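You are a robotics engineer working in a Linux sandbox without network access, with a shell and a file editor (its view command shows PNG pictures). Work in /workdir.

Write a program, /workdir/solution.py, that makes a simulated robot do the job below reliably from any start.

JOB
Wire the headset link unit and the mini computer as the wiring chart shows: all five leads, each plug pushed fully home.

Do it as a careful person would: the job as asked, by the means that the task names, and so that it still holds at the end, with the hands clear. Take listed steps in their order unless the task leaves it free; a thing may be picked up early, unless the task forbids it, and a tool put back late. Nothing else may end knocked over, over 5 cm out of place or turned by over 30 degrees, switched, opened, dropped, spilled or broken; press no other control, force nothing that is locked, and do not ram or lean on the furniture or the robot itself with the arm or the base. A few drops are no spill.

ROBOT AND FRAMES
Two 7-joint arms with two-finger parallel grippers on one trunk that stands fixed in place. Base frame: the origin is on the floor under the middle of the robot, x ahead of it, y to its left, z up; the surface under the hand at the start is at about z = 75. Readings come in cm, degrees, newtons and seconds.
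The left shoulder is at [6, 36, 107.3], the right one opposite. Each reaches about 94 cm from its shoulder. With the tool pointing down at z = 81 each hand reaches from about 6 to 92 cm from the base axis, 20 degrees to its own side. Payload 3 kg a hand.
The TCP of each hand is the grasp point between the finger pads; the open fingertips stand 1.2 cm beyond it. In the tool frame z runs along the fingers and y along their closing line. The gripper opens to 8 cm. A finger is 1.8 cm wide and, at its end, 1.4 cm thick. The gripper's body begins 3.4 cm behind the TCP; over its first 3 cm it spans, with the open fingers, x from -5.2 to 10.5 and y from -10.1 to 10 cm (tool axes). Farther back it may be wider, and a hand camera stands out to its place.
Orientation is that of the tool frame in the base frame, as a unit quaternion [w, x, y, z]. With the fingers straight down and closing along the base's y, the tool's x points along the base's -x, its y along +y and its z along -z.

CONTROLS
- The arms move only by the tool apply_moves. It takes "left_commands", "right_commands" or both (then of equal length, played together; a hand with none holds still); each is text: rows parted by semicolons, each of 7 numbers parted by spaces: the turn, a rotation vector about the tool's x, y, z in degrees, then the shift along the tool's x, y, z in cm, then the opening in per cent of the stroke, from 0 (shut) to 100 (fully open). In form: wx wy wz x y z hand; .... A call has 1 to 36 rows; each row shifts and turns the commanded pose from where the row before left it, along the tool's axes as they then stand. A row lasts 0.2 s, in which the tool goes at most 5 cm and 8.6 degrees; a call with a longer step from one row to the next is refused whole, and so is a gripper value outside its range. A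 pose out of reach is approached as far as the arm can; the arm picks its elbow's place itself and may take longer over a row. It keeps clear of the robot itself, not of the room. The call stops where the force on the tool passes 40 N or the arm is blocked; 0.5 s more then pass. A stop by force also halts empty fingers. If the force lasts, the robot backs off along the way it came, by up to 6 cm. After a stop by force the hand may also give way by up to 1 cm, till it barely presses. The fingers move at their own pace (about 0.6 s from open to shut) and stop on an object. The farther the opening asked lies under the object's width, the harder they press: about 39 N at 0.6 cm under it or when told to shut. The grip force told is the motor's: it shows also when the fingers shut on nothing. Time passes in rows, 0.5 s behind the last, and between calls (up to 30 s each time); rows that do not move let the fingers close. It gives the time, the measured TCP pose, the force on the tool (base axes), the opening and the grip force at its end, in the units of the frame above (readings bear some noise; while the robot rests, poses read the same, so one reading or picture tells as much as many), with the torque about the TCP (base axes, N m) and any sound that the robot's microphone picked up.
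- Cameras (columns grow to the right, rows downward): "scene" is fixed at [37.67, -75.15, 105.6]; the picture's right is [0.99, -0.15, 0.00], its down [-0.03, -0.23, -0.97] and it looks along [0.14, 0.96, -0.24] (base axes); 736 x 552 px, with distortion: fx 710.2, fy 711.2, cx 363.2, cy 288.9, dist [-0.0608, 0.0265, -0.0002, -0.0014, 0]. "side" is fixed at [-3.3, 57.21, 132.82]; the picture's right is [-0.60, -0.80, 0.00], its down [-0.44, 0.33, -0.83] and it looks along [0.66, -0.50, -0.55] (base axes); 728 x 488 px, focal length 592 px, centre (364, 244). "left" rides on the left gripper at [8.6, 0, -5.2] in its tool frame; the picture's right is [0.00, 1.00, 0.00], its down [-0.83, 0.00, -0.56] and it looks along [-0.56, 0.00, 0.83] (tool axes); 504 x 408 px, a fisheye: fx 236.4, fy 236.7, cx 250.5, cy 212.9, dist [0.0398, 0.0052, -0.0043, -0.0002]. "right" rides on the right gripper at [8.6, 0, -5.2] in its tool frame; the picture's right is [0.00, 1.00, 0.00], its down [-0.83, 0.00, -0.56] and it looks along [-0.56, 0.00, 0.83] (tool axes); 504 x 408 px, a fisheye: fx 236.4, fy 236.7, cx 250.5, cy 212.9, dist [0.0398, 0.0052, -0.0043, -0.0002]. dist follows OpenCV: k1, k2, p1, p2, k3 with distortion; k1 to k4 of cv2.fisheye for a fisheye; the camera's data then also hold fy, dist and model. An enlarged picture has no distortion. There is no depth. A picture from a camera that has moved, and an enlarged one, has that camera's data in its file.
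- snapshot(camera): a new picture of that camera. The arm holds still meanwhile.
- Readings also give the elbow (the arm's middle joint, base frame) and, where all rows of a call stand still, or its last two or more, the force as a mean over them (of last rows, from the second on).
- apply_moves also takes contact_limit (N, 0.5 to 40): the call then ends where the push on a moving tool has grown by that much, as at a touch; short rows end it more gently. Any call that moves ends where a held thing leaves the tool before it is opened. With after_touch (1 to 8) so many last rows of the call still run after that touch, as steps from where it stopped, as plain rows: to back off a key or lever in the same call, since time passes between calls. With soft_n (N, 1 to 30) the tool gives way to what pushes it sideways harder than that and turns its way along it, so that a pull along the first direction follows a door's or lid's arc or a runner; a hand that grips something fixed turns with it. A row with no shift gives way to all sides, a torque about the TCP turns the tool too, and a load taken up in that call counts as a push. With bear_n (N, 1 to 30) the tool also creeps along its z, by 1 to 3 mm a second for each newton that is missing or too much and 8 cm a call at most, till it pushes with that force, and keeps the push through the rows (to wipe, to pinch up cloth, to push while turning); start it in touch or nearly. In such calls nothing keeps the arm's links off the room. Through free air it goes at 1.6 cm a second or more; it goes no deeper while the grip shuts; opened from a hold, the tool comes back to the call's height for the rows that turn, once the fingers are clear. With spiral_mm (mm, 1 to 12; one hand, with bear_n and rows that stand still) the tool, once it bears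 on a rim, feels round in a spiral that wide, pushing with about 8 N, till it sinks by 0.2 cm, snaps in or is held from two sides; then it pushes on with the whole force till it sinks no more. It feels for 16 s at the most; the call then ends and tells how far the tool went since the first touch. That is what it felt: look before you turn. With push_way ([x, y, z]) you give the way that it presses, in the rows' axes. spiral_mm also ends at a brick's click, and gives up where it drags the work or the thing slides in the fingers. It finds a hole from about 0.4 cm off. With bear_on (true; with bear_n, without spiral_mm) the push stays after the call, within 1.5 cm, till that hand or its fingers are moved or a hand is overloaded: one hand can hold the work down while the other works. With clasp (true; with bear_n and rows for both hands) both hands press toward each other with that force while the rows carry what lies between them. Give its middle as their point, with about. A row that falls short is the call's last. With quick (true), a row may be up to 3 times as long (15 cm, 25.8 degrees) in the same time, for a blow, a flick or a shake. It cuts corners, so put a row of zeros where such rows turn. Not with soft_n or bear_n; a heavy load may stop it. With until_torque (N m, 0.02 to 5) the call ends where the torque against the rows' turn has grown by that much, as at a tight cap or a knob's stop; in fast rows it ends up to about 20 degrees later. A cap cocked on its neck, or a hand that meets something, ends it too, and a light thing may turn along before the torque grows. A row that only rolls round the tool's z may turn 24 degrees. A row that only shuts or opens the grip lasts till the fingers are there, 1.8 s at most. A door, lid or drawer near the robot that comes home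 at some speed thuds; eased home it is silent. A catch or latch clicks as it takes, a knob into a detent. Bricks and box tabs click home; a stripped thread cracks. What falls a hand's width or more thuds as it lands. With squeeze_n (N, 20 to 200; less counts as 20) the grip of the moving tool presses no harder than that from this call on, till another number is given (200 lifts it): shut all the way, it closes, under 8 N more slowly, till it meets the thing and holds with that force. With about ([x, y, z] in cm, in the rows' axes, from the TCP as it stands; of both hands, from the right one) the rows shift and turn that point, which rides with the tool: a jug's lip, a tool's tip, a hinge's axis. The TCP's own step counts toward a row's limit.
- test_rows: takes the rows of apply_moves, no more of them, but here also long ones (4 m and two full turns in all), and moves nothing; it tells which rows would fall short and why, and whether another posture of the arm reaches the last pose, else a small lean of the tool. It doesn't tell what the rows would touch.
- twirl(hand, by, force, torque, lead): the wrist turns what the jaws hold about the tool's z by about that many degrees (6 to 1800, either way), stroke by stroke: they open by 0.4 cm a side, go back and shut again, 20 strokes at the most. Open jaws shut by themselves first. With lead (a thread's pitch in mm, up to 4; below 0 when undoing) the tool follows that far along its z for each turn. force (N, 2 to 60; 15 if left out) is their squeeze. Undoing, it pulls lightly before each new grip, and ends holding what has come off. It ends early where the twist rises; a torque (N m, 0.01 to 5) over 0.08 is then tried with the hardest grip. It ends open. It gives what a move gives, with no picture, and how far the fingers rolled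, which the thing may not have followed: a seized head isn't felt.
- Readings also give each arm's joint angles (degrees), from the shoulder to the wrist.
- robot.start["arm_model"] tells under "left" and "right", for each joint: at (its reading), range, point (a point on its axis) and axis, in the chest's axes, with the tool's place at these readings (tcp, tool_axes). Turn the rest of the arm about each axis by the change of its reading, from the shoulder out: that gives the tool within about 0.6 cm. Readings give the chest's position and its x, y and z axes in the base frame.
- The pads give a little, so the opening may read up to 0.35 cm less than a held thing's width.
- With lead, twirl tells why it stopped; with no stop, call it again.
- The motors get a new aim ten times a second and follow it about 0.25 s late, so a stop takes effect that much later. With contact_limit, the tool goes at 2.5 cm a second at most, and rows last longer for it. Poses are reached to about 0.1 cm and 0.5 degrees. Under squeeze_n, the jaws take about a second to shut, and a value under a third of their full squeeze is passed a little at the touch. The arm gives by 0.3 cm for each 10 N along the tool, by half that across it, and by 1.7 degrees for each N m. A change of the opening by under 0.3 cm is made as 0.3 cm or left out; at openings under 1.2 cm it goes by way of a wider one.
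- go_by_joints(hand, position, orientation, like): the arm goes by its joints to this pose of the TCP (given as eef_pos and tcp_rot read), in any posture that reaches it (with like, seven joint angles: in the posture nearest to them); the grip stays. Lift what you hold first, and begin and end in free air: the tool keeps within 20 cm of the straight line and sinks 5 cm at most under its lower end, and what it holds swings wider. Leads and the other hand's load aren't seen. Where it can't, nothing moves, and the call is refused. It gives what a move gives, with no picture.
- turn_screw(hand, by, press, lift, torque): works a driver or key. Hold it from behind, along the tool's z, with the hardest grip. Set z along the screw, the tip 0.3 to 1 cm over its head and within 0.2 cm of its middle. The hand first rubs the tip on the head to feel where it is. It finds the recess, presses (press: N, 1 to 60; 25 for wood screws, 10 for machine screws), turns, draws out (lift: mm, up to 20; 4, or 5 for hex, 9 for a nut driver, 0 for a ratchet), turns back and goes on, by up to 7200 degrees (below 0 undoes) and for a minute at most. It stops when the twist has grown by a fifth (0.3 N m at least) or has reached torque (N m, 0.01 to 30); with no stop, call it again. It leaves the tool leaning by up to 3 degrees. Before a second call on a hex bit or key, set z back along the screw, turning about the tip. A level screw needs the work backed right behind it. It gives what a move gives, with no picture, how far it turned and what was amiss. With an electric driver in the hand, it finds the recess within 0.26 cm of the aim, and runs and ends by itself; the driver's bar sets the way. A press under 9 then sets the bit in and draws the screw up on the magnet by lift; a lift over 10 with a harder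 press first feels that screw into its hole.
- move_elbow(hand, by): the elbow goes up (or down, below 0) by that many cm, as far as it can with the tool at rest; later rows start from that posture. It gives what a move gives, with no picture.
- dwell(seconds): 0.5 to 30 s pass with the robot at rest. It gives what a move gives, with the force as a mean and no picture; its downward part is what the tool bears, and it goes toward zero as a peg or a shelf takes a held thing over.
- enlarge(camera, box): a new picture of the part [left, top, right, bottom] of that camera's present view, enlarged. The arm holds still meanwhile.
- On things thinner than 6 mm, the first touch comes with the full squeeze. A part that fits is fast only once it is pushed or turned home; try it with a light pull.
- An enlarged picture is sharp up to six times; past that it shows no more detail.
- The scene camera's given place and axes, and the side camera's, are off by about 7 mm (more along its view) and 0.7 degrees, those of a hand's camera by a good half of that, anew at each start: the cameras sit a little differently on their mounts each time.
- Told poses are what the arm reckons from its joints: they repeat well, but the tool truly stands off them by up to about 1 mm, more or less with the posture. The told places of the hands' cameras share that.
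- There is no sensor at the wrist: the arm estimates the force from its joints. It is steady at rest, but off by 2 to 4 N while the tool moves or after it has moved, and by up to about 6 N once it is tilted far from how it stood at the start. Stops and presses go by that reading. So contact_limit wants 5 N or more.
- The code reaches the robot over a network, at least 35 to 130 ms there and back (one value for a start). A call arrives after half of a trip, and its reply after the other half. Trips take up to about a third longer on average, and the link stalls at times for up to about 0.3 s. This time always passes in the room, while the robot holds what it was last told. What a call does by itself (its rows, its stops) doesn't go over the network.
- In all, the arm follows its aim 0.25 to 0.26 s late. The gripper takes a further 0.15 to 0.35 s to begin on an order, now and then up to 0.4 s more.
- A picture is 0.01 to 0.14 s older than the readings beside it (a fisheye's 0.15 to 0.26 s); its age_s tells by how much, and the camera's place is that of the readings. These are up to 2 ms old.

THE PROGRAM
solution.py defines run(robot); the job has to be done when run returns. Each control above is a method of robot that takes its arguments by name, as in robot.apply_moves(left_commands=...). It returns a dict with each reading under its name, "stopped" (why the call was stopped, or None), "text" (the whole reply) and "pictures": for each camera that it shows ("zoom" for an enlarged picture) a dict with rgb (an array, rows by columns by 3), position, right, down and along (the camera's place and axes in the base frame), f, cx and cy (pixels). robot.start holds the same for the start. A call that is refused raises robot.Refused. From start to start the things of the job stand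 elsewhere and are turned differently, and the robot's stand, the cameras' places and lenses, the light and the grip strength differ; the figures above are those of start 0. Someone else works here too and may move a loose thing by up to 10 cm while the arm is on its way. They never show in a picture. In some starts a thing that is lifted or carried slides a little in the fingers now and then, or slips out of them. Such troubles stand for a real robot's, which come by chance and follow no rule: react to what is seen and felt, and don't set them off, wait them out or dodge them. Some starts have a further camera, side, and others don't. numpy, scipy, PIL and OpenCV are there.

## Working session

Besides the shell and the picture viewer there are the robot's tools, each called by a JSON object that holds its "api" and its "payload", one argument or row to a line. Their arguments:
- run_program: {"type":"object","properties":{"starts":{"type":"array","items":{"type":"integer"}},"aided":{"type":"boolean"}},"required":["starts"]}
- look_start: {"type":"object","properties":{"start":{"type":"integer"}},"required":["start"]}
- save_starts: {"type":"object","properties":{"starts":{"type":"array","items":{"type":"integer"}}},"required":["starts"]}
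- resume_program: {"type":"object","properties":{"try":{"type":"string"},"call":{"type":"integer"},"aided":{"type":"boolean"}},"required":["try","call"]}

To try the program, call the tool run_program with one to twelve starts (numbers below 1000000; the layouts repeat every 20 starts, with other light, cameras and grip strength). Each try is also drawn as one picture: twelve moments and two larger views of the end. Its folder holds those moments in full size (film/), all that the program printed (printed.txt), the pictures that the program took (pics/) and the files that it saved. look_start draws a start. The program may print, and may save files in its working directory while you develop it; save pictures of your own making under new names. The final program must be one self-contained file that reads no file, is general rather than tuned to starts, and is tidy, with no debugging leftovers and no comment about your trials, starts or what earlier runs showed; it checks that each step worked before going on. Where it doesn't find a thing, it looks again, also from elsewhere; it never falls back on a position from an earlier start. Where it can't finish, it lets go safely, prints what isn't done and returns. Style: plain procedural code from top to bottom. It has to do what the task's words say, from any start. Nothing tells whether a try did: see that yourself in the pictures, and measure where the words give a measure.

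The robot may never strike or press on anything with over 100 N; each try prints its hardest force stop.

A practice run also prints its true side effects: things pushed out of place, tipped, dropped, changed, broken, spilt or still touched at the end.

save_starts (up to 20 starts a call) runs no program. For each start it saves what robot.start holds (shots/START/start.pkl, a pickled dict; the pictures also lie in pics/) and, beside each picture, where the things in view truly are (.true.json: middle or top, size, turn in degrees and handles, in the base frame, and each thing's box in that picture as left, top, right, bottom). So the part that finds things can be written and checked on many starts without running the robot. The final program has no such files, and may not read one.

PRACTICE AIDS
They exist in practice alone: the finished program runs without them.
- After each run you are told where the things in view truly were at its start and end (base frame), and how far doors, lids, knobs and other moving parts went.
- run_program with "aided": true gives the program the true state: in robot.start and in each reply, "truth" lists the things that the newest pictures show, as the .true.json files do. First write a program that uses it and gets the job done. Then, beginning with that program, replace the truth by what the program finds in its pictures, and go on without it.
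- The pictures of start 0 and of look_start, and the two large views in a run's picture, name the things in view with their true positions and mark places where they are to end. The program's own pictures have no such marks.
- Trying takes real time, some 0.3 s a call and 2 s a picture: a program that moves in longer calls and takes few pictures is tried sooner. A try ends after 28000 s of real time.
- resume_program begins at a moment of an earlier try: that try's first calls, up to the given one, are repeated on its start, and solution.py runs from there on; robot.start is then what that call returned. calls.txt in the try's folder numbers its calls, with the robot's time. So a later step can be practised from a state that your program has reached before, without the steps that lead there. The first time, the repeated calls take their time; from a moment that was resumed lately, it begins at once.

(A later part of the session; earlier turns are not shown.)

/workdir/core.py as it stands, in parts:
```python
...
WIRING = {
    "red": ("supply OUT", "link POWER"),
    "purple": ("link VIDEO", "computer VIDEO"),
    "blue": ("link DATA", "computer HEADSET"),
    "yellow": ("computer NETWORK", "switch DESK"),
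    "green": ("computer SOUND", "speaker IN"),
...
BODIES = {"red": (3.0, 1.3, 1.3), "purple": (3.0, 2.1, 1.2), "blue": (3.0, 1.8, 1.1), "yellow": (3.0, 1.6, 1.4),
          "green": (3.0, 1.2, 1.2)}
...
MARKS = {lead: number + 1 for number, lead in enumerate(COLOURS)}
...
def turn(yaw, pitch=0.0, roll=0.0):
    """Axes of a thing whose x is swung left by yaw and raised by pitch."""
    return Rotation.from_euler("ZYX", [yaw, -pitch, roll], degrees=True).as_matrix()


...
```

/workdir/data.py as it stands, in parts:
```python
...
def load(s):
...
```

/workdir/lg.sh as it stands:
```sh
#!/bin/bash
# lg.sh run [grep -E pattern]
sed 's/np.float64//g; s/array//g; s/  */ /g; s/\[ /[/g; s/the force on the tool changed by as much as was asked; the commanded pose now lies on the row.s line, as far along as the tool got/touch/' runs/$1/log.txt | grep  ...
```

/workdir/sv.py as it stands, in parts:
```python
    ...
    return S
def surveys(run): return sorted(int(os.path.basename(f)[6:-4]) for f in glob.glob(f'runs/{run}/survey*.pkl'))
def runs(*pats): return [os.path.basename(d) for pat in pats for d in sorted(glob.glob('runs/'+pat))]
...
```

{"api": "run_program", "payload": {
  "starts": [3205,4005,4001,4008,4012,4013,4019,4016]
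}}

```text
start 3205: the program ran to its end; ended at 701 s after 499 calls; force stops 0; side effects: none; picture: runs/033_start3205/film.png
truly, at the start (base frame, cm): red lead middle [28.6, 19.4, 75.2]; red plug middle [35.3, 28.4, 75.6], turned -53.0 degrees; red plug middle [39.0, 23.5, 75.6], turned -53.0 degrees; purple lead middle [38.9, 14.3, 75.4]; purple plug middle [49.0, 19.2, 75.6], turned -77.0 degrees; purple plug middle [50.0, 13.7, 75.6], turned -79.0 degrees; blue lead middle [39.7, 7.5, 75.4]; blue plug middle [50.9, 6.4, 75.5], turned -111.0 degrees; blue plug middle [48.5, 0.6, 75.5], turned -112.0 degrees; yellow lead middle [32.9, -3.2, 75.3]; yellow plug middle [44.2, -5.2, 75.7], turned -116.0 degrees; yellow plug middle [41.5, -10.7, 75.7], turned -116.0 degrees; green lead middle [33.5, -30.2, 75.3]; green plug middle [41.5, -21.9, 75.6], turned -60.0 degrees; green plug middle [44.6, -27.3, 75.6], turned -60.0 degrees; wiring chart middle [77.0, 10.9, 92.8], turned -98.0 degrees
truly, at the end (base frame, cm): red lead middle [44.4, 27.1, 77.2]; red plug middle [55.0, 31.5, 79.2], turned -90.0 degrees; red plug middle [55.0, 22.6, 79.2], turned -90.0 degrees; purple lead middle [44.5, 12.2, 77.3]; purple plug middle [54.9, 18.0, 79.2], turned -90.0 degrees; purple plug middle [54.9, 6.5, 79.2], turned -90.0 degrees; blue lead middle [44.6, 7.9, 77.2]; blue plug middle [54.9, 13.4, 79.2], turned -90.0 degrees; blue plug middle [54.9, 2.1, 79.2], turned -90.0 degrees; yellow lead middle [44.6, -12.3, 77.1]; yellow plug middle [55.2, -6.7, 79.2], turned -90.0 degrees; yellow plug middle [55.1, -18.0, 79.2], turned -90.0 degrees; green lead middle [45.4, -20.9, 77.5]; green plug middle [55.2, -11.1, 79.2], turned -90.0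 degrees; green plug middle [55.2, -30.8, 79.2], turned -90.0 degrees; sorter panel middle [51.0, -47.6, 81.1], turned 0.0 degrees
All five leads are plugged home.

start 4005: the program ran to its end; ended at 647 s after 453 calls; force stops 0; side effects: none; picture: runs/033_start4005/film.png
truly, at the start (base frame, cm): red lead middle [28.6, 19.4, 75.2]; red plug middle [35.3, 28.4, 75.6], turned -53.0 degrees; red plug middle [39.1, 23.5, 75.6], turned -53.0 degrees; purple lead middle [38.9, 14.3, 75.4]; purple plug middle [49.0, 19.2, 75.6], turned -77.0 degrees; purple plug middle [50.0, 13.7, 75.6], turned -79.0 degrees; blue lead middle [39.7, 7.5, 75.4]; blue plug middle [50.9, 6.4, 75.5], turned -111.0 degrees; blue plug middle [48.5, 0.6, 75.5], turned -112.0 degrees; yellow lead middle [32.9, -3.2, 75.3]; yellow plug middle [44.2, -5.2, 75.7], turned -116.0 degrees; yellow plug middle [41.5, -10.8, 75.7], turned -116.0 degrees; green lead middle [33.5, -30.2, 75.3]; green plug middle [41.5, -21.9, 75.6], turned -60.0 degrees; green plug middle [44.6, -27.3, 75.6], turned -60.0 degrees; wiring chart middle [77.0, 10.9, 92.8], turned -98.0 degrees
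truly, at the end (base frame, cm): red lead middle [44.4, 27.1, 77.2]; red plug middle [55.0, 31.5, 79.2], turned -90.0 degrees; red plug middle [55.0, 22.6, 79.2], turned -90.0 degrees; purple lead middle [44.5, 12.2, 77.2]; purple plug middle [54.9, 18.0, 79.1], turned -90.0 degrees; purple plug middle [54.9, 6.5, 79.2], turned -90.0 degrees; blue lead middle [44.6, 7.8, 77.2]; blue plug middle [54.9, 13.4, 79.2], turned -90.0 degrees; blue plug middle [54.9, 2.1, 79.2], turned -90.0 degrees; yellow lead middle [44.5, -12.4, 77.1]; yellow plug middle [55.1, -6.7, 79.2], turned -90.0 degrees; yellow plug middle [55.1, -18.0, 79.2], turned -90.0 degrees; green lead middle [45.4, -20.9, 77.5]; green plug middle [55.2, -11.1, 79.2], turned -90.0 degrees; green plug middle [55.2, -30.8, 79.2], turned -90.0 degrees; sorter panel middle [51.0, -47.7, 81.1], turned 0.0 degrees
All five leads are plugged home.

start 4001: the program ran to its end; ended at 634 s after 459 calls; force stops 0; side effects: none; picture: runs/033_start4001/film.png
truly, at the start (base frame, cm): red lead middle [49.7, 19.6, 75.3]; red plug middle [59.0, 25.8, 75.6], turned -73.0 degrees; red plug middle [60.9, 19.9, 75.6], turned -73.0 degrees; purple lead middle [44.5, 9.9, 75.3]; purple plug middle [54.7, 14.6, 75.6], turned -81.0 degrees; purple plug middle [55.6, 8.5, 75.6], turned -81.0 degrees; blue lead middle [50.9, -7.9, 75.3]; blue plug middle [58.7, 0.2, 75.5], turned -60.0 degrees; blue plug middle [61.8, -5.1, 75.5], turned -60.0 degrees; yellow lead middle [53.0, -19.5, 75.3]; yellow plug middle [60.4, -11.5, 75.7], turned -60.0 degrees; yellow plug middle [63.5, -16.9, 75.7], turned -60.0 degrees; green lead middle [35.4, -19.3, 75.1]; green plug middle [46.3, -15.9,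 75.6], turned -89.0 degrees; green plug middle [46.5, -22.1, 75.6], turned -89.0 degrees; sorter panel middle [61.0, -52.6, 81.1], turned 0.0 degrees
truly, at the end (base frame, cm): red lead middle [54.4, 22.0, 77.2]; red plug middle [65.0, 26.5, 79.2], turned -90.0 degrees; red plug middle [65.0, 17.6, 79.2], turned -90.0 degrees; purple lead middle [54.5, 7.2, 77.2]; purple plug middle [64.9, 13.0, 79.2], turned -90.0 degrees; purple plug middle [64.9, 1.5, 79.2], turned -90.0 degrees; blue lead middle [54.5, 2.7, 77.4]; blue plug middle [64.9, 8.4, 79.2], turned -90.0 degrees; blue plug middle [64.9, -2.9, 79.2], turned -89.0 degrees; yellow lead middle [55.0, -17.2, 77.0]; yellow plug middle [65.1, -11.7, 79.2], turned -90.0 degrees; yellow plug middle [65.2, -22.9, 79.2], turned -90.0 degrees; green lead middle [55.4, -25.9, 77.4]; green plug middle [65.2, -16.1, 79.2], turned -90.0 degrees; green plug middle [65.2, -35.8, 79.2], turned -90.0 degrees; sorter panel middle [61.0, -52.6, 81.1], turned 0.0 degrees
All five leads are plugged home.

start 4008: the program ran to its end; ended at 624 s after 447 calls; force stops 0; side effects: none; picture: runs/033_start4008/film.png
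truly, at the start (base frame, cm): red lead middle [54.3, 35.1, 75.3]; red plug middle [65.4, 33.2, 75.6], turned -116.0 degrees; red plug middle [62.7, 27.6, 75.6], turned -116.0 degrees; purple lead middle [54.8, 9.6, 75.3]; purple plug middle [62.6, 17.6, 75.6], turned -57.0 degrees; purple plug middle [64.9, 13.5, 75.6], turned -55.0 degrees; blue lead middle [56.3, 3.6, 75.4]; blue plug middle [66.9, 7.6, 75.5], turned -85.0 degrees; blue plug middle [67.2, 1.4, 75.5], turned -87.0 degrees; yellow lead middle [49.7, -11.4, 75.3]; yellow plug middle [60.9, -9.1, 75.7], turned -94.0 degrees; yellow plug middle [60.4, -15.3, 75.7], turned -94.0 degrees; green lead middle [50.7, -27.7, 75.3]; green plug middle [58.8, -19.6, 75.6], turned -61.0 degrees; green plug middle [61.8, -25.1, 75.6], turned -61.0 degrees; sorter panel middle [66.0, -47.7, 81.1], turned 0.0 degrees
truly, at the end (base frame, cm): red lead middle [59.4, 27.0, 77.2]; red plug middle [70.0, 31.5, 79.2], turned -90.0 degrees; red plug middle [70.0, 22.6, 79.2], turned -90.0 degrees; purple lead middle [59.6, 12.2, 77.2]; purple plug middle [69.9, 18.0, 79.2], turned -90.0 degrees; purple plug middle [69.9, 6.5, 79.2], turned -90.0 degrees; blue lead middle [59.5, 7.7, 77.4]; blue plug middle [69.9, 13.4, 79.2], turned -90.0 degrees; blue plug middle [69.9, 2.1, 79.2], turned -89.0 degrees; yellow lead middle [59.5, -12.3, 77.1]; yellow plug middle [70.1, -6.7, 79.2], turned -90.0 degrees; yellow plug middle [70.1, -18.0, 79.2], turned -90.0 degrees; green lead middle [60.3, -20.9, 77.5]; green plug middle [70.2, -11.1, 79.2], turned -90.0 degrees; green plug middle [70.2, -30.8, 79.2], turned -90.0 degrees; sorter panel middle [66.0, -47.7, 81.1], turned 0.0 degrees
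All five leads are plugged home.

start 4012: the program ran to its end; ended at 597 s after 436 calls; force stops 0; side effects: none; picture: runs/033_start4012/film.png
truly, at the start (base frame, cm): red lead middle [41.6, 39.3, 75.3]; red plug middle [52.5, 42.2, 75.6], turned -91.0 degrees; red plug middle [52.4, 36.0, 75.6], turned -91.0 degrees; purple lead middle [37.5, 16.4, 75.2]; purple plug middle [44.7, 25.0, 75.6], turned -56.0 degrees; purple plug middle [48.1, 19.9, 75.6], turned -56.0 degrees; blue lead middle [50.0, 17.5, 75.4]; blue plug middle [61.0, 18.0, 75.5], turned -102.0 degrees; blue plug middle [59.7, 12.0, 75.5], turned -102.0 degrees; yellow lead middle [42.6, -3.7, 75.3]; yellow plug middle [50.5, 4.6, 75.7], turned -59.0 degrees; yellow plug middle [53.6, -0.7, 75.7], turned -59.0 degrees; green lead middle [40.5, -15.6, 75.3]; green plug middle [51.8, -13.4, 75.6], turned -95.0 degrees; green plug middle [51.3, -19.6, 75.6], turned -95.0 degrees; sorter panel middle [61.0, -37.6, 81.1], turned 0.0 degrees
truly, at the end (base frame, cm): red lead middle [54.4, 37.0, 77.2]; red plug middle [65.0, 41.5, 79.2], turned -90.0 degrees; red plug middle [65.0, 32.6, 79.2], turned -90.0 degrees; purple lead middle [55.0, 23.5, 77.2]; purple plug middle [64.9, 28.0, 79.2], turned -90.0 degrees; purple plug middle [64.9, 16.5, 79.2], turned -90.0 degrees; blue lead middle [54.6, 18.0, 77.2]; blue plug middle [64.9, 23.4, 79.2], turned -90.0 degrees; blue plug middle [64.9, 12.1, 79.2], turned -90.0 degrees; yellow lead middle [54.5, -2.3, 77.1]; yellow plug middle [65.1, 3.3, 79.2], turned -90.0 degrees; yellow plug middle [65.1, -8.0, 79.2], turned -90.0 degrees; green lead middle [55.4, -10.9, 77.5]; green plug middle [65.2, -1.1,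 79.2], turned -90.0 degrees; green plug middle [65.2, -20.8, 79.2], turned -90.0 degrees; sorter panel middle [61.0, -37.6, 81.1], turned 0.0 degrees
All five leads are plugged home.

start 4013: the program ran to its end; ended at 588 s after 439 calls; force stops 0; side effects: none; picture: runs/033_start4013/film.png
truly, at the start (base frame, cm): red lead middle [41.5, 39.6, 75.2]; red plug middle [52.4, 36.9, 75.6], turned -120.0 degrees; red plug middle [49.3, 31.5, 75.6], turned -120.0 degrees; purple lead middle [44.8, 15.6, 75.2]; purple plug middle [55.3, 19.7, 75.6], turned -85.0 degrees; purple plug middle [55.7, 13.6, 75.6], turned -88.0 degrees; blue lead middle [52.0, 15.0, 75.5]; blue plug middle [64.0, 15.1, 75.5], turned -103.0 degrees; blue plug middle [60.8, 9.2, 75.5], turned -102.0 degrees; yellow lead middle [51.4, 4.3, 75.3]; yellow plug middle [62.7, 2.7, 75.7], turned -114.0 degrees; yellow plug middle [60.2, -2.9, 75.7], turned -114.0 degrees; green lead middle [42.8, -15.5, 75.2]; green plug middle [53.1, -10.4, 75.6], turned -79.0 degrees; green plug middle [54.3, -16.5, 75.6], turned -79.0 degrees; sorter panel middle [66.0, -37.7, 81.1], turned 0.0 degrees
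truly, at the end (base frame, cm): red lead middle [59.4, 37.1, 77.3]; red plug middle [70.0, 41.5, 79.2], turned -90.0 degrees; red plug middle [70.0, 32.6, 79.2], turned -90.0 degrees; purple lead middle [59.5, 22.2, 77.3]; purple plug middle [69.9, 28.0, 79.2], turned -90.0 degrees; purple plug middle [69.9, 16.5, 79.2], turned -90.0 degrees; blue lead middle [59.6, 17.7, 77.2]; blue plug middle [69.9, 23.4, 79.2], turned -90.0 degrees; blue plug middle [69.9, 12.1, 79.2], turned -90.0 degrees; yellow lead middle [59.5, -2.3, 77.1]; yellow plug middle [70.1, 3.3, 79.2], turned -90.0 degrees; yellow plug middle [70.1, -8.0, 79.2], turned -90.0 degrees; green lead middle [60.4, -10.9, 77.5]; green plug middle [70.2, -1.1, 79.2], turned -90.0 degrees; green plug middle [70.2, -20.8, 79.2], turned -90.0 degrees; sorter panel middle [66.0, -37.7, 81.1], turned 0.0 degrees
All five leads are plugged home.

start 4019: the program ran to its end; ended at 623 s after 430 calls; force stops 0; side effects: none; picture: runs/033_start4019/film.png
truly, at the start (base frame, cm): red lead middle [41.7, 17.5, 75.3]; red plug middle [48.1, 26.4, 75.6], turned -52.0 degrees; red plug middle [52.6, 21.6, 75.7], turned -60.0 degrees; purple lead middle [43.5, 14.8, 75.5]; purple plug middle [54.6, 13.3, 75.6], turned -115.0 degrees; purple plug middle [52.0, 7.6, 75.6], turned -114.0 degrees; blue lead middle [50.3, -5.1, 75.3]; blue plug middle [58.8, 0.3, 75.5], turned -57.0 degrees; blue plug middle [62.1, -4.9, 75.5], turned -57.0 degrees; yellow lead middle [35.7, -14.3, 75.1]; yellow plug middle [45.9, -9.3, 75.7], turned -80.0 degrees; yellow plug middle [47.0, -15.4, 75.7], turned -80.0 degrees; green lead middle [46.8, -36.1, 75.3]; green plug middle [55.1, -28.2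, 75.6], turned -62.0 degrees; green plug middle [58.0, -33.6, 75.6], turned -62.0 degrees; sorter panel middle [61.0, -52.7, 81.1], turned 0.0 degrees
truly, at the end (base frame, cm): red lead middle [55.1, 19.3, 77.4]; red plug middle [65.0, 26.5, 79.2], turned -90.0 degrees; red plug middle [65.0, 17.6, 79.2], turned -90.0 degrees; purple lead middle [54.8, 8.7, 77.2]; purple plug middle [64.9, 13.0, 79.2], turned -90.0 degrees; purple plug middle [64.9, 1.5, 79.2], turned -90.0 degrees; blue lead middle [54.9, 4.9, 77.5]; blue plug middle [64.9, 8.4, 79.2], turned -90.0 degrees; blue plug middle [64.9, -2.9, 79.2], turned -90.0 degrees; yellow lead middle [54.5, -17.4, 77.1]; yellow plug middle [65.1, -11.7, 79.2], turned -90.0 degrees; yellow plug middle [65.1, -23.0, 79.2], turned -90.0 degrees; green lead middle [55.4, -25.9, 77.5]; green plug middle [65.2, -16.1, 79.2], turned -90.0 degrees; green plug middle [65.2, -35.8, 79.2], turned -90.0 degrees; sorter panel middle [61.0, -52.7, 81.1], turned 0.0 degrees
All five leads are plugged home.

start 4016: the program ran to its end; ended at 568 s after 431 calls; force stops 0; side effects: none; picture: runs/033_start4016/film.png
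truly, at the start (base frame, cm): red lead middle [39.2, 26.2, 75.3]; red plug middle [49.8, 22.6, 75.6], turned -125.0 degrees; red plug middle [46.3, 17.5, 75.6], turned -125.0 degrees; purple lead middle [43.8, 14.0, 75.3]; purple plug middle [54.6, 10.9, 75.6], turned -122.0 degrees; purple plug middle [51.2, 5.6, 75.6], turned -123.0 degrees; blue lead middle [47.6, 1.9, 75.2]; blue plug middle [59.1, 3.8, 75.5], turned -110.0 degrees; blue plug middle [57.0, -2.1, 75.5], turned -110.0 degrees; yellow lead middle [52.3, -11.8, 75.3]; yellow plug middle [63.0, -15.7, 75.7], turned -125.0 degrees; yellow plug middle [59.4, -20.7, 75.7], turned -125.0 degrees; green lead middle [42.0, -37.1, 75.3]; green plug middle [49.2, -28.3, 75.6], turned -55.0 degrees; green plug middle [52.8, -33.3, 75.6], turned -55.0 degrees; wiring chart middle [87.9, 0.1, 92.8], turned -83.0 degrees
truly, at the end (base frame, cm): red lead middle [54.4, 22.2, 77.2]; red plug middle [65.0, 26.5, 79.2], turned -90.0 degrees; red plug middle [65.0, 17.6, 79.2], turned -90.0 degrees; purple lead middle [54.5, 7.2, 77.3]; purple plug middle [64.9, 13.0, 79.2], turned -90.0 degrees; purple plug middle [64.9, 1.5, 79.2], turned -90.0 degrees; blue lead middle [55.0, 1.0, 77.2]; blue plug middle [64.9, 8.4, 79.2], turned -90.0 degrees; blue plug middle [64.9, -2.9, 79.2], turned -91.0 degrees; yellow lead middle [54.6, -17.3, 77.1]; yellow plug middle [65.1, -11.7, 79.2], turned -90.0 degrees; yellow plug middle [65.2, -23.0, 79.2], turned -90.0 degrees; green lead middle [55.4, -25.9, 77.5]; green plug middle [65.2, -16.1, 79.2], turned -90.0 degrees; green plug middle [65.2, -35.8, 79.2], turned -90.0 degrees; sorter panel middle [61.0, -52.6, 81.1], turned 0.0 degrees
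All five leads are plugged home.
```

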